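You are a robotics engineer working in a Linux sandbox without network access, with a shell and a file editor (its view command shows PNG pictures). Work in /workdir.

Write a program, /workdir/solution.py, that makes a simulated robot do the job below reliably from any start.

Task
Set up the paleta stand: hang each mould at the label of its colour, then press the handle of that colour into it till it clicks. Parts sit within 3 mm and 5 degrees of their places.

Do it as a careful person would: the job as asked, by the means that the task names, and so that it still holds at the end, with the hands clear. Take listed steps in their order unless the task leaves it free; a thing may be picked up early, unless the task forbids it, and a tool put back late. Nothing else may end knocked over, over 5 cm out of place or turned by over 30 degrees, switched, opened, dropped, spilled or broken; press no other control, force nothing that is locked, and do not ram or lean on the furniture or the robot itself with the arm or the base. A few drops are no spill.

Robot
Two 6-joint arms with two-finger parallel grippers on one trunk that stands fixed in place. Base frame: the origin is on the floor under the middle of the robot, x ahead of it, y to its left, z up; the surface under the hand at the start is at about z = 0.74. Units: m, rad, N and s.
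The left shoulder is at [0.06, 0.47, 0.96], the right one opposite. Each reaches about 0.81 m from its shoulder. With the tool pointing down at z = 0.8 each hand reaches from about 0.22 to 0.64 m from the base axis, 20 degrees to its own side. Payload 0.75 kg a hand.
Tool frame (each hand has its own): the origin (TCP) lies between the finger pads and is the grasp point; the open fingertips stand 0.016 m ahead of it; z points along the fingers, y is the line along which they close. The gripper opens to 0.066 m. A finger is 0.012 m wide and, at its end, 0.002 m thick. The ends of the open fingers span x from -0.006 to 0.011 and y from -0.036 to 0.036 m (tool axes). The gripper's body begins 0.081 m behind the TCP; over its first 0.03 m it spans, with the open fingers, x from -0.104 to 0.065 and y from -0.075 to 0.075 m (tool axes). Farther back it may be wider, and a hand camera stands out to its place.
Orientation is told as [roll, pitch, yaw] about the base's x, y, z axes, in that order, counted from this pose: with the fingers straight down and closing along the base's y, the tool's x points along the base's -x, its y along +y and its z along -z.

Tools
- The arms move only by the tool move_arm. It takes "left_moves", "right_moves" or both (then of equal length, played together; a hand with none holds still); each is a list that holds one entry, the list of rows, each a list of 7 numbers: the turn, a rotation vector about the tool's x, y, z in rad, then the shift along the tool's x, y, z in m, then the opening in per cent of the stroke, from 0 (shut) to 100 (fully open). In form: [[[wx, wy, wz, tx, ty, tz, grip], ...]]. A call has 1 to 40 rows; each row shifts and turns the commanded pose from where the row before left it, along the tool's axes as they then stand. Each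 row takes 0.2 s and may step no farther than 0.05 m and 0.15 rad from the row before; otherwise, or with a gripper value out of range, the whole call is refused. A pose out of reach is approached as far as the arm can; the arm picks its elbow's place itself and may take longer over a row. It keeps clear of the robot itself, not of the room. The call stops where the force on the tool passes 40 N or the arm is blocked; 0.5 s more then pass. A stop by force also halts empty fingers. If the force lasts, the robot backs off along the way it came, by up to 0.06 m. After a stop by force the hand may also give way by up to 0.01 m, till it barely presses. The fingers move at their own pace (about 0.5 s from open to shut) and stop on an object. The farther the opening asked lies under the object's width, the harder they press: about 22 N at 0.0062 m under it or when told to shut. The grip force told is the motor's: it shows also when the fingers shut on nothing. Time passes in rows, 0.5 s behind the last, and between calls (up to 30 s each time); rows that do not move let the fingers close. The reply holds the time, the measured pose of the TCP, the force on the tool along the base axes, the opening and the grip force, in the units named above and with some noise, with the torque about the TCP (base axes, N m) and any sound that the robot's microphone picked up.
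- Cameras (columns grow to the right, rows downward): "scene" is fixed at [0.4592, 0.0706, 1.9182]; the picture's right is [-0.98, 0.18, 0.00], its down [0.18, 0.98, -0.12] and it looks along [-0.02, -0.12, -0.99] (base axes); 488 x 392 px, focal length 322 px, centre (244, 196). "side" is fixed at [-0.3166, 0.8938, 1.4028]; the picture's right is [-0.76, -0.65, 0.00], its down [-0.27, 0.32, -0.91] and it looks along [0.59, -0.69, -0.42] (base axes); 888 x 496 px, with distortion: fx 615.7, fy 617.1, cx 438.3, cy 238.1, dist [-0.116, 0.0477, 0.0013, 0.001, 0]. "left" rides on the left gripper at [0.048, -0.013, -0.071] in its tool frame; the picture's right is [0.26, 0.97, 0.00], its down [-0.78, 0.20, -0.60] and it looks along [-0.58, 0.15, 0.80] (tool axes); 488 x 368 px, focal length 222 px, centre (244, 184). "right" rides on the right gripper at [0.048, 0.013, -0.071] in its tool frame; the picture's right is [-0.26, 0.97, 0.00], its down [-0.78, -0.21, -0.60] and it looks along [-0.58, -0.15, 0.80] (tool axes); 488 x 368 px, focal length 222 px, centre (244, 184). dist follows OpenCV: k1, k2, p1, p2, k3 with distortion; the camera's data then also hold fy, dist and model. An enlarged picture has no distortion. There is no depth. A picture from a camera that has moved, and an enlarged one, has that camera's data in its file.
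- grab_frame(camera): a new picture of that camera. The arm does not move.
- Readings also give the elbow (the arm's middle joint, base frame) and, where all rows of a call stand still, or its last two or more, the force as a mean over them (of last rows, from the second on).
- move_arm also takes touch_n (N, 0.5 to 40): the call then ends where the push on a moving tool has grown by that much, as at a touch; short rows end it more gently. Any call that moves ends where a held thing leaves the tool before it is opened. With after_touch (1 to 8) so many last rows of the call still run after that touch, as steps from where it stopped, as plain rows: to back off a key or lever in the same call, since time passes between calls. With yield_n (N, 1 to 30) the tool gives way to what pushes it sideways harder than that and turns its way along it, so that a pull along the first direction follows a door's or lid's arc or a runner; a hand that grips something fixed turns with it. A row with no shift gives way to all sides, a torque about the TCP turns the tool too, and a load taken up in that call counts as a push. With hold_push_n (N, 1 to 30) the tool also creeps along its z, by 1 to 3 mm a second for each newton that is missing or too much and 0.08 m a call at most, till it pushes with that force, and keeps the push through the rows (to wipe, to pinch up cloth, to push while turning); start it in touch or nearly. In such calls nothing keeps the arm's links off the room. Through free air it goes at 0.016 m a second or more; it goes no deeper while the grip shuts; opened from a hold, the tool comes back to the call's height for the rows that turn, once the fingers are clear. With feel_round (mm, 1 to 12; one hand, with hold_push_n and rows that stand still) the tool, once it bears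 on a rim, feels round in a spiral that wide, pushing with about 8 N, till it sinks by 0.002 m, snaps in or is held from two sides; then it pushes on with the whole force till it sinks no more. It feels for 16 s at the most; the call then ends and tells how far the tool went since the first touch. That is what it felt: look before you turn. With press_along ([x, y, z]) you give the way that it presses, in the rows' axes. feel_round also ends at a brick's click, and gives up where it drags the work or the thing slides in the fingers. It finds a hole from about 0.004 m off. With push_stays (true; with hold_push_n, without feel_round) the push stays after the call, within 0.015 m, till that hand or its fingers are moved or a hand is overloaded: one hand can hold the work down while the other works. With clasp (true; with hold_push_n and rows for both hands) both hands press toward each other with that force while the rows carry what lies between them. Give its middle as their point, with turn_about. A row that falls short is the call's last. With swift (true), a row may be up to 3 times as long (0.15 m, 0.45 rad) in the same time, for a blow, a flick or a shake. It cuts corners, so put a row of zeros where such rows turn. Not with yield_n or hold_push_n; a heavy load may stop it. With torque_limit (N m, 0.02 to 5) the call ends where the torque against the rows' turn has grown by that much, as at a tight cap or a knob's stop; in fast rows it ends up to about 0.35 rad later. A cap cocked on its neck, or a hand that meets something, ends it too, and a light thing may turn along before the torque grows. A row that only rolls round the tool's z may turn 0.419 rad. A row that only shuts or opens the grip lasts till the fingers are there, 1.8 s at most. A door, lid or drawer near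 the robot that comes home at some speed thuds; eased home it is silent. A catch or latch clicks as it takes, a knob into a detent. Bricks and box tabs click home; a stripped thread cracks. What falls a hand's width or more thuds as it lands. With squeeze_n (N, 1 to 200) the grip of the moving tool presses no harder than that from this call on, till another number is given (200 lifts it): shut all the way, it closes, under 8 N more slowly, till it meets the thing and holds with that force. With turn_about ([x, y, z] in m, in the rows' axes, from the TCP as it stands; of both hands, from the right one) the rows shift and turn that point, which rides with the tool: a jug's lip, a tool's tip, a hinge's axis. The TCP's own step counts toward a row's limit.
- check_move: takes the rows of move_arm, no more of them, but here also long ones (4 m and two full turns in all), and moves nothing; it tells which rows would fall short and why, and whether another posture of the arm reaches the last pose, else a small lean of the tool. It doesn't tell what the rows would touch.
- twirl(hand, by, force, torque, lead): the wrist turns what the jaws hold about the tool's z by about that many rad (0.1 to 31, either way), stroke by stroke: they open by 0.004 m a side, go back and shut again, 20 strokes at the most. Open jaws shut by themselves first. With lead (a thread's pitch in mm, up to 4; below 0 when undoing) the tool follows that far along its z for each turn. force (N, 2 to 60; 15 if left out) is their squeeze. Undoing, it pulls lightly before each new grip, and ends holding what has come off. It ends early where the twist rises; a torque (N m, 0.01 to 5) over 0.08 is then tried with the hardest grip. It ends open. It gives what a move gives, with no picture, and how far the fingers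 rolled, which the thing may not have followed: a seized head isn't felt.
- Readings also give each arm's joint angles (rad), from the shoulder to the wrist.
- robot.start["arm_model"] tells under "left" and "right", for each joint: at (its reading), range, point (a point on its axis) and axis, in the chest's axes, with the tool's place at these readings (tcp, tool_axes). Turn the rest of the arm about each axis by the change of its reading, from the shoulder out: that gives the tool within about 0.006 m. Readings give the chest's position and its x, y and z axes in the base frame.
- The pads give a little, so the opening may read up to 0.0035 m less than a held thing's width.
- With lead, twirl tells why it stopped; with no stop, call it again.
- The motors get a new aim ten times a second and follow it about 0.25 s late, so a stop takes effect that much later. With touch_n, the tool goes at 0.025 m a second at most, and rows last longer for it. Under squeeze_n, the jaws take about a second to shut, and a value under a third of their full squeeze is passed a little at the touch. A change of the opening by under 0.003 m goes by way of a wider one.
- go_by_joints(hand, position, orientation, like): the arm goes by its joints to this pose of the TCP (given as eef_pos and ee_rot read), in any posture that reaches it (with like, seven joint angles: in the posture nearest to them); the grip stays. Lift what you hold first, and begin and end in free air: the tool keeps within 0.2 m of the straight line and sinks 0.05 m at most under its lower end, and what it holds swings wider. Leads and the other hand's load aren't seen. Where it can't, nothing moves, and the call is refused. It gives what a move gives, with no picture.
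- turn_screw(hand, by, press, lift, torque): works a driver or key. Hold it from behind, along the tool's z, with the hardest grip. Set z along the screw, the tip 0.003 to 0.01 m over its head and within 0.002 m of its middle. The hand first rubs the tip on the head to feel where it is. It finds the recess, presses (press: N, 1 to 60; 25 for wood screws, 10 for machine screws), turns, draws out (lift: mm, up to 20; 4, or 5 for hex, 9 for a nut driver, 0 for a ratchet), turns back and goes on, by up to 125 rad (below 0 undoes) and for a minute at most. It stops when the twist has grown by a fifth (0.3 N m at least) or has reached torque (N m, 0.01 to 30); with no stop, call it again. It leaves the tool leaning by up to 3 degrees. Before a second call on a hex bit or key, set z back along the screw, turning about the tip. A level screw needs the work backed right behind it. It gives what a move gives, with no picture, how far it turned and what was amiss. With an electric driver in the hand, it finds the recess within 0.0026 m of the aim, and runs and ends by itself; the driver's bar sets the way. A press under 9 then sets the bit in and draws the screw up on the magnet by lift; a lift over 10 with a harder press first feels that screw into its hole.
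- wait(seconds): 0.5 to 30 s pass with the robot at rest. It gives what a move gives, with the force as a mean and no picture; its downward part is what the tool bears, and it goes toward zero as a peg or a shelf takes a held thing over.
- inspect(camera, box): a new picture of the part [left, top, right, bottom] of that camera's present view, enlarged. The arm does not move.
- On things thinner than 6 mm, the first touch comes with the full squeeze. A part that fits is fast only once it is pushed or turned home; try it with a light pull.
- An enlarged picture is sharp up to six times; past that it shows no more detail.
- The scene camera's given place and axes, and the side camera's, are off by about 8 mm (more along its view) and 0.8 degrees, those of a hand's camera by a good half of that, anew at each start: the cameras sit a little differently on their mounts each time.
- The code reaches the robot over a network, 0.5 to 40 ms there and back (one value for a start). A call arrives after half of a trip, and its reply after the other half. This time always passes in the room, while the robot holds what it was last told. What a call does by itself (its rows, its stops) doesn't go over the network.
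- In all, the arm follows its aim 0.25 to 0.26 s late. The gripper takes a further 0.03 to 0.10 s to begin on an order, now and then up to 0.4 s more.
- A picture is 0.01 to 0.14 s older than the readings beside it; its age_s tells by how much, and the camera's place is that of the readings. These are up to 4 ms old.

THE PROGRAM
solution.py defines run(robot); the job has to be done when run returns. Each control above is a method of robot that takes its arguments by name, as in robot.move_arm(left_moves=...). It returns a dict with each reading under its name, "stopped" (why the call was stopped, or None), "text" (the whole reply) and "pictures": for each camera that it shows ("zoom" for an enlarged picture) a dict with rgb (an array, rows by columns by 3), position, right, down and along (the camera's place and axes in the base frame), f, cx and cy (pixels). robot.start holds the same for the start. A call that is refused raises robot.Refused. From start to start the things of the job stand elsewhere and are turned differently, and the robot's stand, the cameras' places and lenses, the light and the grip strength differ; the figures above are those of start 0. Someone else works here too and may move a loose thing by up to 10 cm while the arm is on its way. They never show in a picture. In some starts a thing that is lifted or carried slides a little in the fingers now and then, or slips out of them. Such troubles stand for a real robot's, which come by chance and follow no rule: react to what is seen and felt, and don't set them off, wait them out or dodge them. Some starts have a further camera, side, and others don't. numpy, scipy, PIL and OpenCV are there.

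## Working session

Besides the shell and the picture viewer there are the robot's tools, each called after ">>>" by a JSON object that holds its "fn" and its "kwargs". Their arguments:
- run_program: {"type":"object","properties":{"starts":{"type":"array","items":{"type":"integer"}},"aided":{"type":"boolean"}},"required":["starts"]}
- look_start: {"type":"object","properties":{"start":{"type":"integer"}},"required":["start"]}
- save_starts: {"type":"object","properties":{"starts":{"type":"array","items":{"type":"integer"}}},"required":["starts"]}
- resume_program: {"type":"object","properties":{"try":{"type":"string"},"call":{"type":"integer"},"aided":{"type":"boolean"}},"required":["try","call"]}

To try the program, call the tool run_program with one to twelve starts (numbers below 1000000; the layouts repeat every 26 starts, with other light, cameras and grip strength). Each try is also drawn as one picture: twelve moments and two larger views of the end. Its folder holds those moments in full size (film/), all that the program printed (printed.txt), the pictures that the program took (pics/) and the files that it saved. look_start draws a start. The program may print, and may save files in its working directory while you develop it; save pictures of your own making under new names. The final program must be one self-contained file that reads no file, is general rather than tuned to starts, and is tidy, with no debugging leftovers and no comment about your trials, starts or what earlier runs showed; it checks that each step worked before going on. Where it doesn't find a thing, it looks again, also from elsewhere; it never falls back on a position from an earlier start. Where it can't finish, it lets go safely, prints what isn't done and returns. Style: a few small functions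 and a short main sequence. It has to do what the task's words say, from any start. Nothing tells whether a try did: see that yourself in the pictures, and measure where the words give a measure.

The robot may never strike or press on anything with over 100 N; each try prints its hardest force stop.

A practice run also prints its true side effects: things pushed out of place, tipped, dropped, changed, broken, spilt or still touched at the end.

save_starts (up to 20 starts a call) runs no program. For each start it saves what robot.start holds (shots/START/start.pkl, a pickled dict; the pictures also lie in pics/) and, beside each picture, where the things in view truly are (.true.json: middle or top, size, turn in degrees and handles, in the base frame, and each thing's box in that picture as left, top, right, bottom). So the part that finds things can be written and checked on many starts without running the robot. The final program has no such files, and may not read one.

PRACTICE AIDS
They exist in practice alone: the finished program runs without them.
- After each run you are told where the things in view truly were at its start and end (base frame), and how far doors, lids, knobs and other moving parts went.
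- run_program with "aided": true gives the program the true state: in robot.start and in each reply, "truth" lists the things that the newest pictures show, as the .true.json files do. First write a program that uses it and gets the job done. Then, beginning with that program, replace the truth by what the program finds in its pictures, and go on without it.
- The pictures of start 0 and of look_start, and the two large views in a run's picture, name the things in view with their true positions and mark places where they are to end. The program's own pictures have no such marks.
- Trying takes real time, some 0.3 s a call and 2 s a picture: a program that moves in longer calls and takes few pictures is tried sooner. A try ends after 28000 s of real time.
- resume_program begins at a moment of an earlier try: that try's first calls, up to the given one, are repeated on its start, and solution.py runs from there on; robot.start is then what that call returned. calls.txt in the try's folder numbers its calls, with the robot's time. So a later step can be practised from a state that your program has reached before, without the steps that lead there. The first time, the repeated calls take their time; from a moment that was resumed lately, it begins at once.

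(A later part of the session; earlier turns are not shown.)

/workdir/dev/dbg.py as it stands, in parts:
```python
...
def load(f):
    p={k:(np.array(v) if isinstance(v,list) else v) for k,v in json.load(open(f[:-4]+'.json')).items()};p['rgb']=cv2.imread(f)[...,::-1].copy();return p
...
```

```bash
cd /workdir; cat dev/a_geom.py dev/b_shapes.py
```

```text
import itertools

import cv2
import numpy as np
from scipy.spatial import ConvexHull
from scipy.spatial.transform import Rotation

inv, norm, rad = np.linalg.inv, np.linalg.norm, np.radians
MM = 0.001
X, Y, Z = np.eye(3)
TABLE = 0.74
COLOURS = ("green", "pink", "yellow", "white")


# ---------------------------------------------------------------- poses

def shift(*p):
    pose = np.eye(4)
    pose[:3, 3] = p
    return pose


def turn(vector):
    pose = np.eye(4)
    pose[:3, :3] = cv2.Rodrigues(np.asarray(vector, float))[0]
    return pose


def frame(x, y, z, origin):
    pose = np.eye(4)
    pose[:3] = np.column_stack([x, y, z, origin])
    return pose


def apply(pose, points):
    return points @ np.swapaxes(pose[..., :3, :3], -1, -2) + pose[..., None, :3, 3].reshape(
        pose.shape[:-2] + (1,) * (np.ndim(points) > 1) + (3,))


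def unit(v):
    return v / np.maximum(norm(v, axis=-1, keepdims=True), 1e-12)


def gap(a, b):
    """Turn and shift, along the base axes, that lead from pose a to pose b."""
    return np.r_[Rotation.from_matrix(b[:3, :3] @ a[:3, :3].T).as_rotvec(), b[:3, 3] - a[:3, 3]]


def nudged(pose, step):
    """The pose turned about its own origin and shifted, along the base axes."""
    out = turn(step[:3]) @ pose
    out[:3, 3] = pose[:3, 3] + step[3:]
    return out


# ---------------------------------------------------------------- shapes

def ring(z, half_x, half_y, radius=0.0, x=0.0, y=0.0):
    """Outline of a level rectangle with round corners; sizes in mm, points in m."""
    points = []
    for k, (sx, sy) in enumerate(((1, 1), (-1, 1), (-1, -1), (1, -1))):
        for a in rad(90 * k + np.arange(0, 91, 30)) if radius else [0]:
            points.append([x + sx * (half_x - radius) + radius * np.cos(a),
                           y + sy * (half_y - radius) + radius * np.sin(a), z])
    return np.array(points) * MM


def loft(*rings):
    return np.vstack([ring(*r) for r in rings])


def block(x0, x1, y0, y1, z0, z1):
    return np.array([[x, y, z] for x in (x0, x1) for y in (y0, y1) for z in (z0, z1)]) * MM


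class Shape:
    """Convex solids and flat outlines (points, colour), with points spread along all their edges."""

    def __init__(self, solids, outlines=(), spacing=3 * MM):
        self.planes, edges = [], []
        for points in solids:
            hull = ConvexHull(points)
            self.planes.append(np.unique(hull.equations.round(6), axis=0))
            for face, others in enumerate(hull.neighbors):
                for k, other in enumerate(others):
                    n1, n2 = hull.equations[[face, other], :3]
                    if face < other and n1 @ n2 < 0.99999:
                        edges.append((*points[np.delete(hull.simplices[face], k)], n1, n2, unit(n1 + n2), -1))
        for tag, (points, _) in enumerate(outlines):
            for a, b in zip(points, np.roll(points, -1, axis=0)):
                edges.append((a, b, Z, Z, unit(np.cross(b - a, Z)), tag))
        rows = []
        for a, b, n1, n2, outward, tag in edges:
            count = int(np.ceil(norm(b - a) / spacing))
            rows += [[*(a + (b - a) * (i + 0.5) / count), *unit(b - a), *n1, *n2, *outward,
                      norm(b - a) / count / spacing, tag] for i in range(count)]
        rows = np.array(rows)
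        touched = sum((rows[:, :3] @ p[:, :3].T + p[:, 3]).max(1) < 0.1 * MM for p in self.planes)
        rows = rows[touched < 2]
        self.points, self.tangent, self.n1, self.n2, self.outward = np.split(rows[:, :15], 5, axis=1)
        self.weight, self.tag = rows[:, 15], rows[:, 16].astype(int)
        self.solids, self.tints, self.corners = solids, [tint for _, tint in outlines], np.vstack(solids)
        self.centre = (self.corners.min(0) + self.corners.max(0)) / 2
        self.radius = norm(self.corners - self.centre, axis=1).max()
        self.boxes = [((p.max(0) + p.min(0)) / 2, (p.max(0) - p.min(0)) / 2) for p in [self.corners, *solids]]

    def first_hit(self, eye, points, grow=0.0):
        """Where the rays from eye first meet the shape: 1 is at the points, inf is never."""
        first = np.full(len(points), np.inf)
        for planes in self.planes:
            slope = (points - eye) @ planes[:, :3].T
            t = -(planes[:, :3] @ eye + planes[:, 3] - grow) / np.where(slope == 0, 1e-12, slope)
            enter, leave = np.where(slope < 0, t, 0).max(1), np.where(slope >= 0, t, np.inf).min(1)
            first = np.where(enter < leave, np.minimum(first, enter), first)
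        return first

    def distance(self, points, far=0.06):
        """Each point's distance from the boxes round the solids, below 0 inside; exact up to far."""
        middle, half = self.boxes[0]
        beyond = abs(points - middle) - half
        distance = np.maximum(np.maximum(beyond[..., 0], beyond[..., 1]), beyond[..., 2])
        near = distance < far
        beyond = np.array([abs(points[near] - middle) - half for middle, half in self.boxes[1:]])
        distance[near] = (norm(np.maximum(beyond, 0), axis=2) + np.minimum(beyond.max(2), 0)).min(0)
        return distance


def skin(solid, spacing):
    """Points spread over the faces of a convex solid, about that far apart."""
    shares = np.array([[i, j, 24 - i - j] for i in range(25) for j in range(25 - i)]) / 24
    points = np.vstack([solid, *(shares @ solid[ConvexHull(solid).simplices])])
    kept, away = [], np.full(len(points), np.inf)
    while away.max() > spacing * 0.7:
        corner = away[:len(solid)].max() > spacing * 0.35
        kept.append(points[(away[:len(solid)] if corner else away).argmax()])
        away = np.minimum(away, norm(points - kept[-1], axis=1))
    return np.array(kept)


# ---------------------------------------------------------------- the things of the job, in mm

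SLOTS = dict(zip(COLOURS, (-105, -35, 35, 105)))
STAND_TOP, COLLAR = 78, 22

MOULD = Shape([loft((0, 28, 15.5, 4.5), (-COLLAR, 28, 15.5, 4.5)), loft((-21, 24.05, 11.55, 4.5), (-88, 21, 8.3, 4.9))],
              [(ring(0, 24.7, 13, 4), None)])
HANDLE = Shape([loft((3, 28, 15.5, 4.8), (0, 28, 15.5, 4.8)),
                loft((1, 24.6, 12.55, 6), (-4.3, 24.6, 12.55, 6), (-5.9, 23.4, 11.1, 5)),
                loft((-5, 7, 2.15, 1.7), (-60, 7, 2.15, 1.7), (-66, 4, 1.4, 1.2)),
                loft((2, 8.55, 4.2, 3), (20.05, 8.55, 4.2, 3)),
                loft((20, 8.55, 4.2, 3), (30, 12, 4.7, 4), (43, 12, 4.7, 4), (47, 9, 3.7, 3))], spacing=2.5 * MM)
STAND = Shape([block(-150, 150, -45, 30, STAND_TOP - 2.5, STAND_TOP), block(-150, 150, -45, 45, 0, 2.5),
               block(-150, -148, -44, 29, 3, STAND_TOP - 3), block(148, 150, -44, 29, 3, STAND_TOP - 3)],
              [(ring(STAND_TOP, 25, 12.2, 4, x), None) for x in SLOTS.values()]
              + [(ring(STAND_TOP, 28, 10, 0, x, -30.3), colour) for colour, x in SLOTS.items()], 4 * MM)
HOLDER = Shape([block(-100, 100, -75, 75, 0, 10), block(-85, 85, 22, 62, 10.2, 80), block(-85, 85, -62, -22, 10.2, 80)],
               spacing=5 * MM)
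BOARD = Shape([block(-145, 145, -70, 70, 0, 10)], spacing=5 * MM)
LEAFLET = Shape([block(-210, 210, 0, 297, -100, 0)], spacing=10 * MM)
LEAFLET_LEAN = rad(63)

FINGERTIP = np.array([3.2, 0, 15]) * MM
FINGER = [loft((14.4, 4.85, 0.65, 0, 3.25, 0.25), (-30, 17.1, 8.3, 0, 0, 12.1)),
          loft((-29, 17, 8.2, 0, 0, 12), (-48, 27, 10, 0, 0, 15), (-71, 20, 10.5, 0, 0, 15.5))]
GRIPPER_BODY = [block(-22, 22, -75, 75, -99, -71), block(-32, 32, -50, 50, -99, -81), block(30, 65, -27, 27, -90, -66),
                block(-122, -40, -26, 26, -138, -90), block(-43, 25, -25, 25, -135, -83)]
```

```bash
cd /workdir; cat dev/c_fit.py dev/d_kin.py
```

```text
# ---------------------------------------------------------------- seeing

def ramp(value, low, high):
    return np.clip((value - low) / (high - low), 0, 1)


class View:
    """A picture, its camera's pose, and the things (shape, pose) that may hide others in it."""

    def __init__(self, picture, pose=None, hiders=()):
        self.pose = camera_pose(picture) if pose is None else pose
        self.f, self.centre = picture["f"], np.array([picture["cx"], picture["cy"]]) - 0.5
        self.rgb = cv2.GaussianBlur(picture["rgb"].astype(np.float32) / 255, (0, 0), 0.7)
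        self.size = np.array(self.rgb.shape[1::-1])
        self.hiders, self.masks = list(hiders), {}

    def mask(self, colour):
        """How much each pixel looks like that colour, from 0 to 1."""
        if colour not in self.masks:
            h, s, v = cv2.split(cv2.cvtColor(self.rgb, cv2.COLOR_RGB2HSV))

            def hue(middle, half, soft):
                return ramp(abs((h - middle + 180) % 360 - 180), half + soft, half)

            self.masks[colour] = {
                "green": lambda: hue(108, 22, 14) * ramp(s, 0.2, 0.35) * ramp(v, 0.06, 0.12),
                "pink": lambda: hue(336, 22, 14) * ramp(s, 0.12, 0.22) * ramp(v, 0.1, 0.18),
                "yellow": lambda: hue(50, 8, 5) * ramp(s + (h - 45) * 0.004, 0.52, 0.64) * ramp(v, 0.12, 0.2),
                "white": lambda: ramp(s, 0.3, 0.17) * ramp(v, 0.22, 0.34) * (1 - self.mask("teal")),
                "teal": lambda: hue(165, 30, 18) * ramp(s, 0.09, 0.16) * ramp(v, 0.1, 0.18),
                "black": lambda: ramp(v, 0.36, 0.24),
            }[colour]().astype(np.float32)
        return self.masks[colour]

    def project(self, points):
        local = apply(inv(self.pose), points)
        return local[..., :2] / np.maximum(local[..., 2:], 1e-4) * self.f + self.centre

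    def inside(self, pixels, margin=2):
        return ((pixels > margin) & (pixels < self.size - 1 - margin)).all(-1)

    def on_level(self, pixels, z):
        """Where the rays through these pixels meet the level plane at height z."""
        local = (np.asarray(pixels, float) - self.centre) / self.f
        ray = local @ self.pose[:3, :2].T + self.pose[:3, 2]
        return self.pose[:3, 3] + ray * (z - self.pose[2, 3]) / ray[..., 2:]

    def hidden(self, points, grow=1 * MM, skip=None):
        hidden = np.zeros(len(points), bool)
        for shape, pose in self.hiders:
            if pose is not skip:
                back = inv(pose)
                hidden |= shape.first_hit(apply(back, self.pose[:3, 3]), apply(back, points), grow) < 0.995
        return hidden


def camera_pose(picture):
    return frame(*(picture[k] for k in ("right", "down", "along", "position")))


def sample(image, pixels):
    pixels = pixels.astype(np.float32)
    return cv2.remap(image, pixels[..., 0], pixels[..., 1], cv2.INTER_LINEAR, borderMode=cv2.BORDER_REPLICATE)


def visible_edges(view, shape, pose):
    """Which edge points show in the view, a sideways step from each, and which of them are silhouette."""
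    eye = apply(inv(pose), view.pose[:3, 3])
    ray = unit(shape.points - eye)
    f1, f2 = (shape.n1 * ray).sum(1), (shape.n2 * ray).sum(1)
    rim = f1 * f2 < 0
    crease = (np.maximum(f1, f2) < -0.15) & (((shape.n1 * shape.n2).sum(1) < 0.3) | (shape.tag >= 0))
    index = np.flatnonzero(rim | crease)
    side = np.cross(ray[index], shape.tangent[index])
    slant = norm(side, axis=1)
    side = unit(side) * np.sign((side * shape.outward[index]).sum(1))[:, None]
    points = shape.points[index]
    world = apply(pose, points)
    keep = (shape.first_hit(eye, points, -0.3 * MM) > 1) & view.inside(view.project(world)) & (slant > 0.25)
    keep[keep] = ~view.hidden(world[keep])
    index, side = index[keep], side[keep]
    outer = rim[index] & np.isinf(shape.first_hit(eye, points[keep] + side * 1.2 * MM))
    return index, side, outer, shape.weight[index] * slant[keep]


def match_edges(view, shape, pose, colour, reach):
    """Looks across each visible edge for it in the picture: model points, normals, pixels found, weights."""
    index, side, outer, weight = visible_edges(view, shape, pose)
    points = shape.points[index]
    if len(index) == 0:
        return points, np.zeros((0, 2)), np.zeros((0, 2)), weight, weight
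    pixels = view.project(apply(pose, points))
    along = unit(view.project(apply(pose, points + shape.tangent[index] * MM)) - pixels)
    normal = along[:, ::-1] * [1, -1]
    normal *= np.sign(((view.project(apply(pose, points + side * MM)) - pixels) * normal).sum(1))[:, None]
    stride = max(1.0, reach / 12)
    steps = np.arange(-int(reach / stride) - 3, int(reach / stride) + 4) * stride
    line = pixels[:, None] + normal[:, None] * steps[:, None]
    rgb = np.sqrt(sample(view.rgb, line) + 0.02)
    slope = norm(rgb[:, 2:] - rgb[:, :-2], axis=2)
    own = np.zeros(line.shape[:2], np.float32)
    tints = np.array([colour if t < 0 else shape.tints[t] for t in shape.tag[index]], object)
    for tint in set(tints) - {None}:
        own[tints == tint] = sample(view.mask(tint), line[tints == tint])
    step = (own[:, :-6] + own[:, 1:-5] - own[:, 5:-1] - own[:, 6:]) / 2
    coloured = (outer | (shape.tag[index] >= 0)) & np.array([t is not None for t in tints])
    plain = 0.3 if reach < 5 else 0.0
    trust = np.where(coloured[:, None], np.maximum(step, plain * (colour == "white") * own[:, :-6]), plain)
    trust = trust * (view.inside(line[:, :-6], 0) & view.inside(line[:, 6:], 0))
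    peak = (slope[:, 2:-2] >= slope[:, 1:-3]) & (slope[:, 2:-2] >= slope[:, 3:-1])
    strength = trust * ramp(slope[:, 2:-2], 0.02, 0.1) * peak
    best = (strength * (0.3 + slope[:, 2:-2]) * np.exp(-0.7 * (steps[3:-3] / reach) ** 2)).argmax(1)
    row = np.arange(len(index))
    a, b, c = (slope[row, best + k] for k in (1, 2, 3))
    offset = steps[best + 3] + stride * np.clip(0.5 * (c - a) / np.maximum(2 * b - a - c, 1e-6), -0.5, 0.5)
    return points, normal, pixels + normal * offset[:, None], weight * strength[row, best], weight * coloured


def edge_rows(view, pose, points, normal, found, pivot):
    """Each edge's miss in pixels, and how a turn about pivot and a shift of the thing change it."""
    world = apply(pose, points)
    local = apply(inv(view.pose), world)
    pull = np.c_[normal, -(normal * local[:, :2]).sum(1) / local[:, 2]] * view.f / local[:, 2:]
    pull = pull @ view.pose[:3, :3].T
    return ((found - view.project(world)) * normal).sum(1), np.c_[np.cross(world - pivot, pull), pull]


def fit(views, shape, colour, guess, spread, reaches=(12, 6, 3), anchor=None):
    """Moves the shape onto its edges in the views, within spread (of turn and shift) round the anchor pose.

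    Gives the pose and the share of its visible outline that was found.
    """
    stiff = np.diag(1 / np.square(spread)) if np.ndim(spread) == 1 else inv(spread)
    centre = shift(*shape.centre)
    anchor = (guess if anchor is None else anchor) @ centre
    pose, share = guess, 0.0
    for reach in reaches:
        matches = [match_edges(view, shape, pose, colour, reach) for view in views]
        weight, due = (np.concatenate([m[k] for m in matches]) for k in (3, 4))
        for scale in reach * np.array([0.8, 0.45, 0.28]):
            middle = pose @ centre
            rows = [edge_rows(view, pose, *m[:3], middle[:3, 3]) for view, m in zip(views, matches)]
            miss, slope = (np.concatenate([r[k] for r in rows]) for k in (0, 1))
            w = weight / (1 + (miss / scale) ** 2) ** 2 / (2 * scale) ** 2
            step = np.linalg.solve(slope.T * w @ slope + stiff, slope.T * w @ miss + stiff @ gap(middle, anchor))
            pose = nudged(middle, step) @ inv(centre)
        share = (due * (weight > 0.05 * due) * (abs(miss) < reach / 2)).sum() / (due.sum() + 3)
    return pose, share


# ---------------------------------------------------------------- kinematics

SHOULDER = {"left": np.array([0.06, 0.47, 0.96]), "right": np.array([0.06, -0.47, 0.96])}
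KINK, UPPER, FOREARM, HAND = 0.05955, 0.3, 0.3, 0.1997
AXES = (2, 1, 1, 2, 1, 2)
LINKS = ((0, 0, 0), (0, 0, 0), (KINK, 0, UPPER), (0, 0, FOREARM), (0, 0, 0), (0, 0, 0))
LIMITS = np.array([[-2.95, -1.7, 0.42, -2.95, -1.73, -2.95], [2.95, 1.13, 3.0, 2.95, 2.1, 2.95]])
SENSE = {"left": np.array([-1, 1, 1, -1, 1, -1]), "right": np.ones(6)}
FINGERS_DOWN = np.diag([-1.0, 1.0, -1.0])
OPEN = 0.066
SAG = np.array([0, 56, 15, 100, 50, 0])
FRICTION, LOADED_FRICTION = np.array([2.7, 12, 7, 2, 4, 2]), np.array([0, 20, 0, 60, 0, 0])


def spin(axis, angle):
    """Poses that turn about the x, y or z axis (0, 1, 2) by these angles."""
    i, j = (axis + 1) % 3, (axis + 2) % 3
    poses = np.tile(np.eye(4), np.shape(angle) + (1, 1))
    poses[..., i, i] = poses[..., j, j] = np.cos(angle)
    poses[..., j, i], poses[..., i, j] = np.sin(angle), -np.sin(angle)
    return poses


def chain(side, joints):
    """The frame of each joint, then that of the tool."""
    frames = [shift(*SHOULDER[side])]
    for k, (axis, link) in enumerate(zip(AXES, LINKS)):
        frames.append(frames[-1] @ shift(*link) @ spin(axis, joints[..., k]))
    return frames[1:] + [frames[-1] @ shift(0, 0, HAND)]


def jacobian(side, joints, point):
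    """Turn and shift of a point that rides on the tool, for a turn of each joint."""
    frames = chain(side, joints)
    return np.array([np.r_[f[:3, a], np.cross(f[:3, a], point - f[:3, 3])] for f, a in zip(frames, AXES)]).T


def postures(side, poses):
    """The joint angles for these tool poses, with the wrist bent one way and the other; nan if out of reach."""
    wrist = poses[..., :3, 3] - HAND * poses[..., :3, 2] - SHOULDER[side]
    upper, kink = np.hypot(KINK, UPPER), np.arctan2(KINK, UPPER)
    cosine = ((wrist ** 2).sum(-1) - upper ** 2 - FOREARM ** 2) / (2 * upper * FOREARM)
    bend = np.arccos(np.where(abs(cosine) <= 1, cosine, np.nan))
    lean = np.arctan2(norm(wrist[..., :2], axis=-1), wrist[..., 2])
    q1, q3 = np.arctan2(wrist[..., 1], wrist[..., 0]), bend + kink
    q2 = lean - np.arctan2(FOREARM * np.sin(bend), upper + FOREARM * cosine) - kink
    w = spin(1, -q2 - q3) @ spin(2, -q1) @ poses
    return np.stack([np.stack([q1, q2, q3, np.arctan2(s * w[..., 1, 2], s * w[..., 0, 2]),
                               s * np.arccos(np.clip(w[..., 2, 2], -1, 1)),
                               np.arctan2(s * w[..., 2, 1], -s * w[..., 2, 0])], -1) for s in (1, -1)])


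def slack(side, joints, way):
    """How far from their aims weight and friction leave the joints, when they have turned this way (1 or -1)."""
    frames = chain(side, joints)
    weight = frames[-1][:3, 3] - 0.11 * frames[-1][:3, 2]
    lever = -jacobian(side, joints, weight)[5]
    return (lever * SAG - way * (FRICTION + abs(lever) * LOADED_FRICTION)) * 0.001


class Arm:
    """One arm. Its offsets (of the six joints, then of its base) turn what it reads into where it truly is."""

    def __init__(self, robot, side):
        self.robot, self.side, self.opening = robot, side, OPEN
        self.offsets, self.way, self.bias = np.zeros(9), np.ones(6), np.zeros((2, 6))
        self.read(robot.start)
        self.aim, self.mount = self.joints, inv(self.tool()) @ camera_pose(robot.start["pictures"][side])

    def read(self, reply):
        self.reply = reply
        pose = shift(*self.told("eef_pos"))
        pose[:3, :3] = Rotation.from_euler("xyz", self.told("ee_rot")).as_matrix() @ FINGERS_DOWN
        coarse = self.told("joint angles")[[0, 1, 3, 4, 5, 6]] * SENSE[self.side]
        fine = min(postures(self.side, pose), key=lambda joints: norm(joints - coarse))
        self.joints = fine if abs(fine - coarse).max() < 0.02 else coarse

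    def told(self, name):
        return np.array(self.reply[f"{self.side}_{name}"])

    def frames(self, joints):
        return [shift(*self.offsets[6:]) @ f for f in chain(self.side, joints + self.offsets[:6])]

    def tool(self):
        return self.frames(self.joints)[-1]

    def solve(self, poses):
        """Joint readings for these tool poses, with the wrist bent one way and the other; nan if there are none."""
        joints = postures(self.side, shift(*-self.offsets[6:]) @ poses) - self.offsets[:6]
        joints[~((joints > LIMITS[0]) & (joints < LIMITS[1])).all(-1)] = np.nan
        return joints

    def sync(self, joints):
        """Goes to joints close by, which makes the commanded pose known."""
        pose = chain(self.side, joints)[-1]
        self.read(self.robot.go_by_joints(
            hand=self.side, position=pose[:3, 3].tolist(), like=np.insert(joints * SENSE[self.side], 2, 0).tolist(),
            orientation=Rotation.from_matrix(pose[:3, :3] @ FINGERS_DOWN).as_euler("xyz").tolist()))
        self.aim = joints

    def rows(self, aim):
        """The rows that take the joints' aims straight to these."""
        for count in itertools.count(1 + int(abs(aim - self.aim).max() / 0.2)):
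            poses = chain(self.side, np.linspace(self.aim, aim, count + 1))[-1]
            steps = np.array([gap(np.eye(4), step) for step in inv(poses[:-1]) @ poses[1:]])
            if norm(steps[:, :3], axis=1).max() < 0.149 and norm(steps[:, 3:], axis=1).max() < 0.049:
                self.aim = aim
                return [[*step, 100 * self.opening / OPEN] for step in steps.tolist()]

    def send(self, aims, **options):
        """Moves the joints' aims through these; tells whether it got to the end."""
        rows = [row for aim in aims for row in self.rows(aim)]
        for first in range(0, len(rows), 40):
            self.read(self.robot.move_arm(**{f"{self.side}_moves": [rows[first:first + 40]]}, **options))
            if self.reply["stopped"] or "as far as the arm can" in self.reply["text"]:
                self.aim = self.joints
                return False
        return True

    def follow(self, path, **options):
        """Moves the joints through a path, aiming past it by what weight and friction will take."""
        aims, last = [], self.joints
        for joints in path:
            self.way = np.where(abs(joints - last) > 0.0015, np.sign(joints - last), self.way)
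            bias = np.where(self.way > 0, *self.bias)
            aims.append(joints - slack(self.side, joints, self.way) - bias)
            last = joints
        return self.send(aims, **options)

    def line(self, goal, step=0.015):
        """Joint readings along the straight way to this tool pose."""
        start = self.tool()
        whole = gap(start, goal)
        count = 1 + int(max(norm(whole[:3]) / 0.1, norm(whole[3:]) / step))
        poses = np.array([nudged(start, whole * (k + 1) / count) for k in range(count)])
        return self.solve(poses)[int(self.joints[4] + self.offsets[4] < 0)]

    def glide(self, goal, within=np.inf, tries=6):
        """Goes straight to a tool pose, and corrects till it is within that distance of it."""
        for _ in range(tries):
            path = self.line(goal)
            if np.isnan(path).any() or not self.follow(path):
                return False
            self.bias += 0.7 * np.clip(self.joints - path[-1], -0.012, 0.012) * [self.way > 0, self.way < 0]
            if norm(gap(self.tool(), goal) * [0.05, 0.05, 0.05, 1, 1, 0.6]) < within:
                break
        return True
```

```bash
cd /workdir; cat dev/e_plan.py dev/f_world.py dev/g_survey.py dev/e6.py dev/truth.py dev/dbg.py dev/mk.sh
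```

```text
# ---------------------------------------------------------------- planning

def hand_points():
    """Points on the shut gripper, the way each goes as it opens, and the room each needs."""
    finger = np.vstack([skin(FINGER[0], 7 * MM), skin(FINGER[1], 18 * MM)])
    body = np.vstack([skin(solid, 32 * MM) for solid in GRIPPER_BODY])
    points = np.vstack([finger, finger * [1, -1, 1], body])
    opens = np.outer(np.repeat([0.5, -0.5, 0], [len(finger), len(finger), len(body)]), Y)
    return points, opens, 0.05 * norm(points - FINGERTIP, axis=1)


HAND_POINTS, HAND_OPENS, HAND_ROOM = hand_points()
LOAD_POINTS = {shape: np.vstack([skin(solid, 12 * MM) for solid in shape.solids]) for shape in (MOULD, HANDLE)}


def distance(points, obstacles):
    return np.min([shape.distance(apply(inv(pose), points)) for shape, pose in obstacles], axis=0)


def room(arm, joints, opening, obstacles, load=None):
    """How far the hand, the forearm and a load (points in the tool's frame) stay clear, for each row of joints."""
    frames = arm.frames(joints)
    elbow, wrist, tool = frames[2][:, None, :3, 3], frames[3][:, None, :3, 3], frames[-1]
    spine = [wrist + (elbow - wrist) * share for share in np.arange(0, 1, 0.12)]
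    spine += [wrist + tool[:, None, :3, 2] * along for along in (0.03, 0.06)]
    parts = [apply(tool, HAND_POINTS + HAND_OPENS * np.reshape(opening, (-1, 1, 1))), *spine]
    needed = [HAND_ROOM, [0.047] * len(spine)]
    if load is not None:
        parts.append(apply(tool, load))
        needed.append(np.zeros(len(load)))
    return (distance(np.concatenate(parts, axis=1), obstacles) - np.concatenate(needed)).min(1)


def grasps(pinches):
    """Tool poses in a part's frame that pinch it, with the width between the fingers and a mark for each."""
    rows = []
    for point, across, width, mark, bites in pinches:
        ahead = Z if across is not Z else X
        for angle, flip, bite in itertools.product(rad(np.arange(-180, 180, 7.5)), (1, -1), bites):
            along = -ahead * np.cos(angle) + np.cross(across, ahead) * np.sin(angle)
            pose = frame(np.cross(flip * across, along), flip * across, along, np.array(point) * MM)
            rows.append((pose @ shift(*(Z * bite * MM - FINGERTIP)), width * MM, mark + 0.25 * min(bite, 9)))
    return [np.array(column) for column in zip(*rows)]


def own_room(shape, poses, widths):
    """How far the open hand stays clear of the part that it is about to pinch."""
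    points = HAND_POINTS + HAND_OPENS * np.minimum(widths + 10 * MM, OPEN)[:, None, None]
    backed = [shape.distance(apply(poses @ shift(0, 0, -back), points)) - HAND_ROOM / 2 for back in (0, 0.012, 0.025)]
    return np.min(backed, axis=(0, 2))


def usable_grasps(shape, pinches):
    poses, widths, marks = grasps(pinches)
    keep = own_room(shape, poses, widths) > 1.5 * MM
    return poses[keep], widths[keep], marks[keep]


GRASPS = {
    MOULD: usable_grasps(MOULD, [((0, 0, -11), X, 56, 0, (0, 3, 6, 9)), ((0, 0, -11), Y, 31, 0, (6,)),
                                 ((15, 0, -11), Y, 31, 0, (6,)), ((-15, 0, -11), Y, 31, 0, (6,)),
                                 ((0, 0, -50), X, 48, -1, (3,)), ((0, 0, -50), Y, 23, -1, (3,))]),
    HANDLE: usable_grasps(HANDLE, [((0, 0, 36), X, 24, 0, (3, 5, 7, 10)), ((0, 0, 35), Y, 9.4, 0, (5, 10)),
                                   ((0, 0, -26), X, 14, -1.5, (6,)), ((0, 0, -26), Y, 4.3, -2, (6,)),
                                   ((0, 0, 0), X, 56, -2.5, (3,)), ((0, 0, 0), Y, 31, -3, (3,)),
                                   ((19, 0, -1.5), Z, 9, -3, (4,)), ((-19, 0, -1.5), Z, 9, -3, (4,))]),
}


def lying(shape, axis, degrees):
    """The shape's pose when it lies on the table under the origin, tipped about its x or y axis."""
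    pose = turn(axis * rad(degrees))
    return shift(*-apply(pose, shape.centre)[:2], TABLE - apply(pose, shape.corners)[:, 2].min()) @ pose


HALF_TURN = turn(Z * np.pi)
RESTS = {MOULD: [lying(MOULD, X, 83.8), lying(MOULD, Y, 84)], HANDLE: [lying(HANDLE, X, 78), lying(HANDLE, X, 105)]}
BACK, OVER_SEAT = 0.04, 0.08


def strokes(tools, lift):
    """For each tool pose: backed off along the fingers, half that, the pose itself, half lifted and lifted."""
    return np.stack([tools @ shift(0, 0, -BACK), tools @ shift(0, 0, -BACK / 2), tools,
                     shift(0, 0, lift / 2) @ tools, shift(0, 0, lift) @ tools], axis=1)


def rate(arm, tools, openings, lift, obstacles):
    """A mark for how safely the arm works at each of these tool poses (-inf: not at all), and its joints there."""
    joints = arm.solve(strokes(tools, lift))
    with np.errstate(invalid="ignore"):
        wrist = abs(joints[..., 4]).min(2)
        spare = np.minimum(joints - LIMITS[0], LIMITS[1] - joints).min((2, 3))
        marks = 8 * np.minimum(wrist - 0.5, 0) + 12 * np.minimum(spare - 0.25, 0)
        marks[~((wrist > 0.25) & (spare > 0.04) & (abs(np.diff(joints, axis=2)).max((2, 3)) < 0.7))] = -np.inf
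    bend, each = marks.argmax(0), np.arange(len(tools))
    marks, joints = marks[bend, each], joints[bend, each]
    clear = np.full(len(tools), 5 * MM)
    for k in (2, 0, 1, 3, 4):
        able = np.isfinite(marks) & (clear > 1.5 * MM)
        if able.any():
            clear[able] = np.minimum(clear[able], room(arm, joints[able, k], openings[able], obstacles))
    return np.where(clear > 1.5 * MM, marks + 0.7 * (clear / MM - 5), -np.inf), joints


def free_lift(part, obstacles):
    """How high the part has to be lifted to be free of all else."""
    points = apply(part.pose, LOAD_POINTS[part.shape])
    return next((h for h in (0.035, 0.06, 0.08) if distance(points + Z * h, obstacles).min() > 0.012), 0.1)


def rate_pick(arm, poses, grasps, widths, lift, obstacles):
    return rate(arm, poses @ grasps, np.minimum(widths + 9 * MM, OPEN), lift, obstacles)[0]


def rate_seat(arm, seat, grasps, widths, obstacles):
    """The mark of each grasp for putting a part on its seat, and the better of the seat's two ways round."""
    marks = []
    for pose in (seat, seat @ HALF_TURN):
        tools = pose @ grasps
        slant, sight = np.arccos(-tools[:, 2, 2]), np.arccos(-(tools @ arm.mount)[:, 2, 2])
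        marks.append(rate(arm, tools, widths + 6 * MM, OVER_SEAT, obstacles)[0] - slant - 3 * np.maximum(sight - 0.9, 0))
    return np.max(marks, 0), np.array([seat, seat @ HALF_TURN])[np.argmax(marks, 0)]


def seat_marks(arms, world, part):
    """For each arm, the mark of each of the part's grasps at its seat."""
    poses, widths, marks = GRASPS[part.shape]
    by_top = apply(poses, FINGERTIP)[:, 2] > (-0.022 if part.shape is MOULD else 0.02)
    return {arm: np.where(by_top, marks, -np.inf) + rate_seat(arm, world.seat(part), poses, widths, world.obstacles(part))[0]
            for arm in arms}


def rest_places(world, part, at_seat, count=40):
    """Free places to lay the part down, with marks for taking it from there to its seat."""
    poses, widths, _ = GRASPS[part.shape]
    obstacles, chance = world.obstacles(part), world.chance
    spots = chance.uniform([world.front, -0.55, -np.pi], [0.65, 0.45, np.pi], (6000, 3))
    places = spin(2, spots[:, 2]) @ np.array(RESTS[part.shape])[chance.choice(2, len(spots), p=[0.75, 0.25])]
    places[:, :2, 3] += spots[:, :2]
    points = apply(places, LOAD_POINTS[part.shape][::3])
    points[..., 2] = TABLE + 0.015
    places = places[(distance(points, obstacles[1:]).min(1) > 0.018) & world.on_table(points, 0.02).all(1)]
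    marks = np.full(len(places), -30.0)
    for arm, seat_mark in at_seat.items():
        if np.isfinite(seat_mark).any():
            odds = np.exp((seat_mark - seat_mark.max()) / 2)
            for _ in range(3):
                k = chance.choice(len(odds), len(places), p=odds / odds.sum())
                marks = np.maximum(marks, seat_mark[k] + rate_pick(arm, places, poses[k], widths[k], 0.035, obstacles))
    return places, marks


def best_rest(arm, world, part, places, onward, grasps, widths, marks, tries=1500):
    """The best pairing found of a grasp with a place to lay the part down: mark, grasp's number, place."""
    odds, place_odds = (np.exp((m - m.max()) / 2) + 1e-4 * np.isfinite(m) for m in (marks, onward))
    k, n = (world.chance.choice(len(p), tries, p=p / p.sum()) for p in (odds, place_odds))
    poses = np.where(world.chance.random((tries, 1, 1)) < 0.5, places[n], places[n] @ HALF_TURN)
    total = marks[k] + onward[n] + rate(arm, poses @ grasps[k], widths[k] + 6 * MM, 0.035, world.obstacles(part))[0]
    return total.max(), k[total.argmax()], poses[total.argmax()]


def plan(arms, world, part):
    """The best way to take the part toward its seat: mark, arm, grasp, width, and where to put the part."""
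    poses, widths, marks = GRASPS[part.shape]
    obstacles, at_seat, ways = world.obstacles(part), seat_marks(arms, world, part), []
    at_pick = {arm: rate_pick(arm, part.pose, poses, widths, free_lift(part, obstacles), obstacles) for arm in arms}
    for arm in arms:
        total = at_pick[arm] + at_seat[arm]
        ways.append((total.max(), arm, poses[total.argmax()], widths[total.argmax()], None))
    if max(way[0] for way in ways) < -4:
        places, onward = rest_places(world, part, at_seat)
        for arm in arms:
            if np.isfinite(at_pick[arm]).any():
                mark, k, place = best_rest(arm, world, part, places, onward, poses, widths, at_pick[arm] + marks)
                ways.append((mark - 6, arm, poses[k], widths[k], place))
    return max(ways, key=lambda way: way[0])


# ---------------------------------------------------------------- the table and what is on it

class Thing:
    """A shape with its colour, its pose and the covariance of that pose's turn and shift."""

    def __init__(self, shape, colour, pose=None):
        self.shape, self.colour, self.pose, self.doubt = shape, colour, pose, np.eye(6) * 1e-6


class World:
    """The stand, the parts and all that is to be kept clear of."""

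    def __init__(self):
        self.stand, self.holder = Thing(STAND, None), Thing(HOLDER, "teal")
        self.board, self.leaflet = Thing(BOARD, "teal"), Thing(LEAFLET, "white")
        self.moulds = {colour: Thing(MOULD, colour) for colour in COLOURS}
        self.handles = {colour: Thing(HANDLE, colour) for colour in COLOURS}
        self.things = [self.stand, self.holder, self.board, self.leaflet, *self.moulds.values(), *self.handles.values()]
        self.chance = np.random.default_rng(0)
        self.set_table(0.3, -0.62, 0.5)

    def set_table(self, front, right, left):
        """Takes the table's edges; a wall may stand at its right end and a loaded table at its left."""
        self.front, self.right, self.left = front, right, left
        top = TABLE / MM
        self.fixed = [(Shape([solid], spacing=1), np.eye(4)) for solid in (
            block(0, 1200, -900, 900, 600, top - 2), block(-300, 187, -630, 630, 700, 835),
            block(-60, 165, 365, 575, 830, 850), block(-60, 165, -575, -365, 830, 850),
            block(-20, 135, 400, 540, 830, 1010), block(-20, 135, -540, -400, 830, 1010),
            block(-220, -90, -60, 60, 830, 2000), block(-500, 1200, -1000, right / MM - 15, 0, 2000),
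            block(200, 1200, left / MM + 20, 1200, 600, top + 55))]

    def on_table(self, points, margin):
        x, y = points[..., 0], points[..., 1]
        return (x > self.front + margin) & (y > self.right + margin) & (y < self.left - margin)

    def obstacles(self, but=None):
        """Shapes and poses of all but one thing, the table first."""
        return self.fixed + [(t.shape, t.pose) for t in self.things if t is not but and t.pose is not None]

    def seat(self, part):
        """Where a part belongs: a mould's rim, and so its handle's lid, lies a collar's height over the stand."""
        return self.stand.pose @ shift(SLOTS[part.colour] * MM, 0, (STAND_TOP + COLLAR) * MM)


def overview(robot):
    """The scene camera's picture, with the table in it put together from enlarged pictures."""
    picture = robot.grab_frame(camera="scene")["pictures"]["scene"]
    view = View(picture)
    times = int(np.clip(round(norm(view.pose[:3, 3] - [0.45, 0, TABLE]) / view.f / MM), 2, 4))
    grid = np.array([[x, y, TABLE] for x in np.arange(0.24, 0.75, 0.02) for y in np.arange(-0.62, 0.5, 0.02)])
    pixels, tile = view.project(grid), view.size / times
    rgb = cv2.resize(picture["rgb"], None, fx=times, fy=times, interpolation=cv2.INTER_CUBIC)
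    for corner in np.unique(pixels[view.inside(pixels)] // tile, axis=0) * tile:
        box = np.r_[corner, np.minimum(corner + tile, view.size)].tolist()
        zoom = robot.inspect(camera="scene", box=box)["pictures"]["zoom"]
        scale = times * view.f / zoom["f"]
        to_whole = np.c_[np.eye(2) * scale, (view.centre + 0.5) * times - 0.5 - View(zoom).centre * scale]
        back = cv2.warpAffine(rgb, to_whole, zoom["rgb"].shape[1::-1], flags=cv2.WARP_INVERSE_MAP)
        evened = cv2.convertScaleAbs(zoom["rgb"], alpha=np.median((back + 1.0) / (zoom["rgb"] + 1.0)))
        cv2.warpAffine(evened, to_whole, rgb.shape[1::-1], rgb, cv2.INTER_LINEAR, cv2.BORDER_TRANSPARENT)
    return {**picture, "rgb": rgb, **{key: picture[key] * times for key in ("f", "cx", "cy")}}
import pickle
def run(robot):
    arms=[Arm(robot,h) for h in('left','right')];out={}
    for a in arms:
        a.sync(a.joints+[0,-.15,.08,0,.07,0]);out[a.side]=[]
        for op in (.066,.03):
            a.opening=op;a.send([a.aim]*3);p=robot.grab_frame(camera=a.side)['pictures'][a.side];out[a.side].append((p,a.told('opening'),a.tool()))
        a.opening=OPEN
        a.follow([a.joints+[0,-.3,.2,0,.1,0],np.array([.7 if a.side=='left' else -.7,-1.0,2.05,0,2.0,0])])
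    out['scene']=overview(robot);out['truth']=robot.grab_frame(camera='scene')['truth']
    pickle.dump(out,open('scene.pkl','wb'))
def true_pose(t):
    n=t['name'];c=np.array(t['centre']);R=turn(Z*rad(t['yaw']));tilt=t['tilt']
    if 'mould' in n and 'board' not in n: return shift(*c)@R@turn(X*rad(tilt))@shift(0,0,.044)
    if 'paleta handle' in n:
        if tilt>60 and c[2]>.7625 and tilt>107: return shift(*c)@R@turn(Y*rad(tilt))@shift(0,0,.0095)
        return shift(*c)@R@turn(-X*rad(tilt))@shift(0,0,.0095)
    if 'leaflet' in n: return shift(c[0],c[1],TABLE)@R@shift(0,-.096,0)@turn(X*LEAFLET_LEAN)
    return shift(c[0],c[1],TABLE)@R
def thing_of(w,n):
    p=n.split()
    if len(p)==3 and p[1]=='paleta': return (w.moulds if p[2]=='mould' else w.handles)[p[0]]
    return {'paleta stand':w.stand,'handle holder':w.holder,'mould board':w.board,'paleta leaflet':w.leaflet}.get(n)
def truth_world(w,things):
    for t in things:
        th=thing_of(w,t['name'])
        if th is not None: th.pose=true_pose(t)
import sys,json,pickle,time,glob
sys.path.insert(0,'/workdir/dev')
from mont import mont
def load(f):
    p={k:(np.array(v) if isinstance(v,list) else v) for k,v in json.load(open(f[:-4]+'.json')).items()};p['rgb']=cv2.imread(f)[...,::-1].copy();return p
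def draw(view,items,k=1,crop=None,gam=1):
    im=(np.clip(view.rgb,0,1)**gam*255).astype('u1');im=cv2.resize(im,None,fx=k,fy=k,interpolation=cv2.INTER_CUBIC)
    for shape,pose,*c in items:
        idx,side,outer,w=visible_edges(view,shape,pose)
        if not len(idx):continue
        u=(view.project(apply(pose,shape.points[idx]))+.5)*k-.5
        for p,o in zip(u,outer): cv2.circle(im,(int(p[0]*16),int(p[1]*16)),14,c[0] if c else ((255,0,0) if o else (0,80,255)),-1,cv2.LINE_AA,4)
    return im
def truepose(th,kind):
    M=shift(*th['centre'])@turn(Z*rad(th['yaw']))
    return M
np.set_printoptions(precision=2,suppress=True,linewidth=170)
def dg(v): return np.r_[np.degrees(v[:3]),v[3:]*1000].round(1)
#!/bin/bash
cd /workdir/dev; for f in "$@"; do cat $f.py; done > /workdir/solution.py
```

View /workdir/start0/pics/000_side.png

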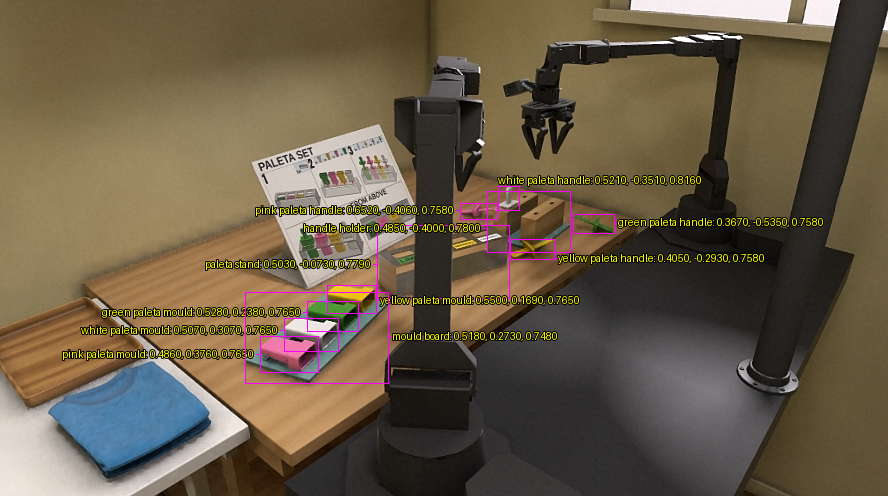

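```bash
cd /workdir; cat dev/pl1.py dev/mont.py; ls runs; python3 - <<'E'
import pickle,cv2
d=pickle.load(open('runs/015_start27/scene.pkl','rb'))
print(d['scene']['rgb'].shape, d['scene']['f'])
for t in d['truth']: print(t)
cv2.imwrite('tmp/o.png',d['scene']['rgb'][...,::-1])
E
```

```text
for f in ('a_geom','b_shapes','c_fit','d_kin','e_plan','f_world','truth','dbg'): exec(open(f'/workdir/dev/{f}.py').read())
FRONT=[.32,.24,.22,.24,.30,.19,.24,.2,.22,.24,.29,.18,.29,.28,.29,.23,.31,.23,.2,.18,.28,.2,.21,.22,.2,.23]
RIGHT=[-.69,-.7,-.6,-.62,-.63,-.74,-.7,-.68,-.68,-.68,-.78,-.68,-.62,-.62,-.7,-.75,-.75,-.66,-.75,-.7,-.64,-.78,-.7,-.65,-.7,-.63]
class Rb: pass
def mkworld(s):
    rb=Rb();rb.start=pickle.load(open(f'shots/{s}/start.pkl','rb'));arms=[Arm(rb,h) for h in('left','right')]
    w=World();w.set_table(FRONT[s],RIGHT[s],RIGHT[s]+1.2)
    for f in glob.glob(f'shots/{s}/pics/*.true.json'): truth_world(w,json.load(open(f))['things'])
    if s<12: truth_world(w,pickle.load(open(f'runs/009_start{s}/scene.pkl','rb'))['truth'])
    if w.leaflet.pose is None: w.leaflet.pose=shift(max(.6,w.stand.pose[0,3]+.12),w.stand.pose[1,3],TABLE)@turn(-Z*np.pi/2)@turn(X*LEAFLET_LEAN)
    return arms,w
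def desc(G,wd): 
    tip=apply(G,FINGERTIP);return 'w%d p%d'%(wd*1000,np.degrees(np.arccos(np.clip(-G[2,2],-1,1))))+('^' if G[2,0]>0 else 'v')
if __name__=='__main__':
  for s in map(int,sys.argv[1:]):
    arms,w=mkworld(s);out=[];t0=time.time()
    for grp in (w.moulds,w.handles):
        for c in ('pink','yellow','green','white'):
            p=grp[c];o=c[0].upper() if grp is w.handles else c[0]
            if p.pose is None: out.append(o+'?');continue
            for k in range(4):
                m,a,G,wd,pl=plan(arms,w,p)
                if not np.isfinite(m): o+=' FAIL';break
                o+=' %s%.0f %s'%(a.side[0],m,desc(G,wd))
                if pl is None:break
                p.pose=pl;o+=' >(%.2f %.2f)'%tuple(pl[:2,3])
            p.pose=w.seat(p);out.append(o)
    print(s,'%.0fs'%(time.time()-t0),' | '.join(out),flush=True)
import cv2,numpy as np
def mont(ims,cols,path,labels=None,scale=1.0):
    out=[]
    h=max(i.shape[0] for i in ims);w=max(i.shape[1] for i in ims)
    for k,im in enumerate(ims):
        c=np.zeros((h,w,3),np.uint8);c[:im.shape[0],:im.shape[1]]=im[...,::-1]
        if scale!=1:c=cv2.resize(c,None,fx=scale,fy=scale,interpolation=cv2.INTER_AREA if scale<1 else cv2.INTER_CUBIC)
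        cv2.putText(c,str(labels[k] if labels else k),(3,14),0,.5,(0,255,255),1);out.append(c)
    while len(out)%cols: out.append(out[0]*0)
    cv2.imwrite(path,np.vstack([np.hstack(out[i:i+cols]) for i in range(0,len(out),cols)]))
002_start1
004_start0
005_start0
006_start0
007_start0
008_start0
009_start0
009_start1
009_start10
009_start11
009_start2
009_start3
009_start4
009_start5
009_start6
009_start7
009_start8
009_start9
010_start1
010_start7
011_start1
012_start1
013_start1
014_start26
014_start28
015_start27
015_start29
015_start30
015_start31
015_start32
015_start33
015_start34
015_start35
015_start36
015_start37
015_start38
015_start39
016_start40
016_start41
016_start42
016_start43
016_start44
016_start45
016_start46
016_start47
016_start48
016_start49
016_start50
016_start51
(1176, 1464, 3) 1205.1
{'name': 'paleta stand', 'centre': [0.49, -0.039, 0.779], 'size': [0.3, 0.09, 0.078], 'yaw': -78.0, 'tilt': 0, 'foot_top_z': [0.74, 0.818]}
{'name': 'green paleta mould', 'centre': [0.464, 0.244, 0.765], 'size': [0.056, 0.031, 0.088], 'yaw': -92.0, 'tilt': 90, 'foot_top_z': [0.75, 0.781]}
{'name': 'pink paleta mould', 'centre': [0.47, 0.388, 0.765], 'size': [0.056, 0.031, 0.088], 'yaw': -92.0, 'tilt': 90, 'foot_top_z': [0.75, 0.781]}
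{'name': 'yellow paleta mould', 'centre': [0.461, 0.173, 0.765], 'size': [0.056, 0.031, 0.088], 'yaw': -92.0, 'tilt': 90, 'foot_top_z': [0.75, 0.781]}
{'name': 'white paleta mould', 'centre': [0.467, 0.316, 0.765], 'size': [0.056, 0.031, 0.088], 'yaw': -92.0, 'tilt': 90, 'foot_top_z': [0.75, 0.781]}
{'name': 'green paleta handle', 'centre': [0.375, -0.425, 0.796], 'size': [0.056, 0.031, 0.113], 'yaw': 113.0, 'tilt': 5, 'foot_top_z': [0.739, 0.854]}
{'name': 'pink paleta handle', 'centre': [0.585, -0.328, 0.758], 'size': [0.056, 0.031, 0.113], 'yaw': -34.0, 'tilt': 105, 'foot_top_z': [0.728, 0.788]}
{'name': 'yellow paleta handle', 'centre': [0.324, -0.287, 0.758], 'size': [0.056, 0.031, 0.113], 'yaw': 9.0, 'tilt': 105, 'foot_top_z': [0.728, 0.788]}
{'name': 'white paleta handle', 'centre': [0.494, -0.306, 0.816], 'size': [0.056, 0.031, 0.113], 'yaw': -88.0, 'tilt': 0, 'foot_top_z': [0.76, 0.873]}
```

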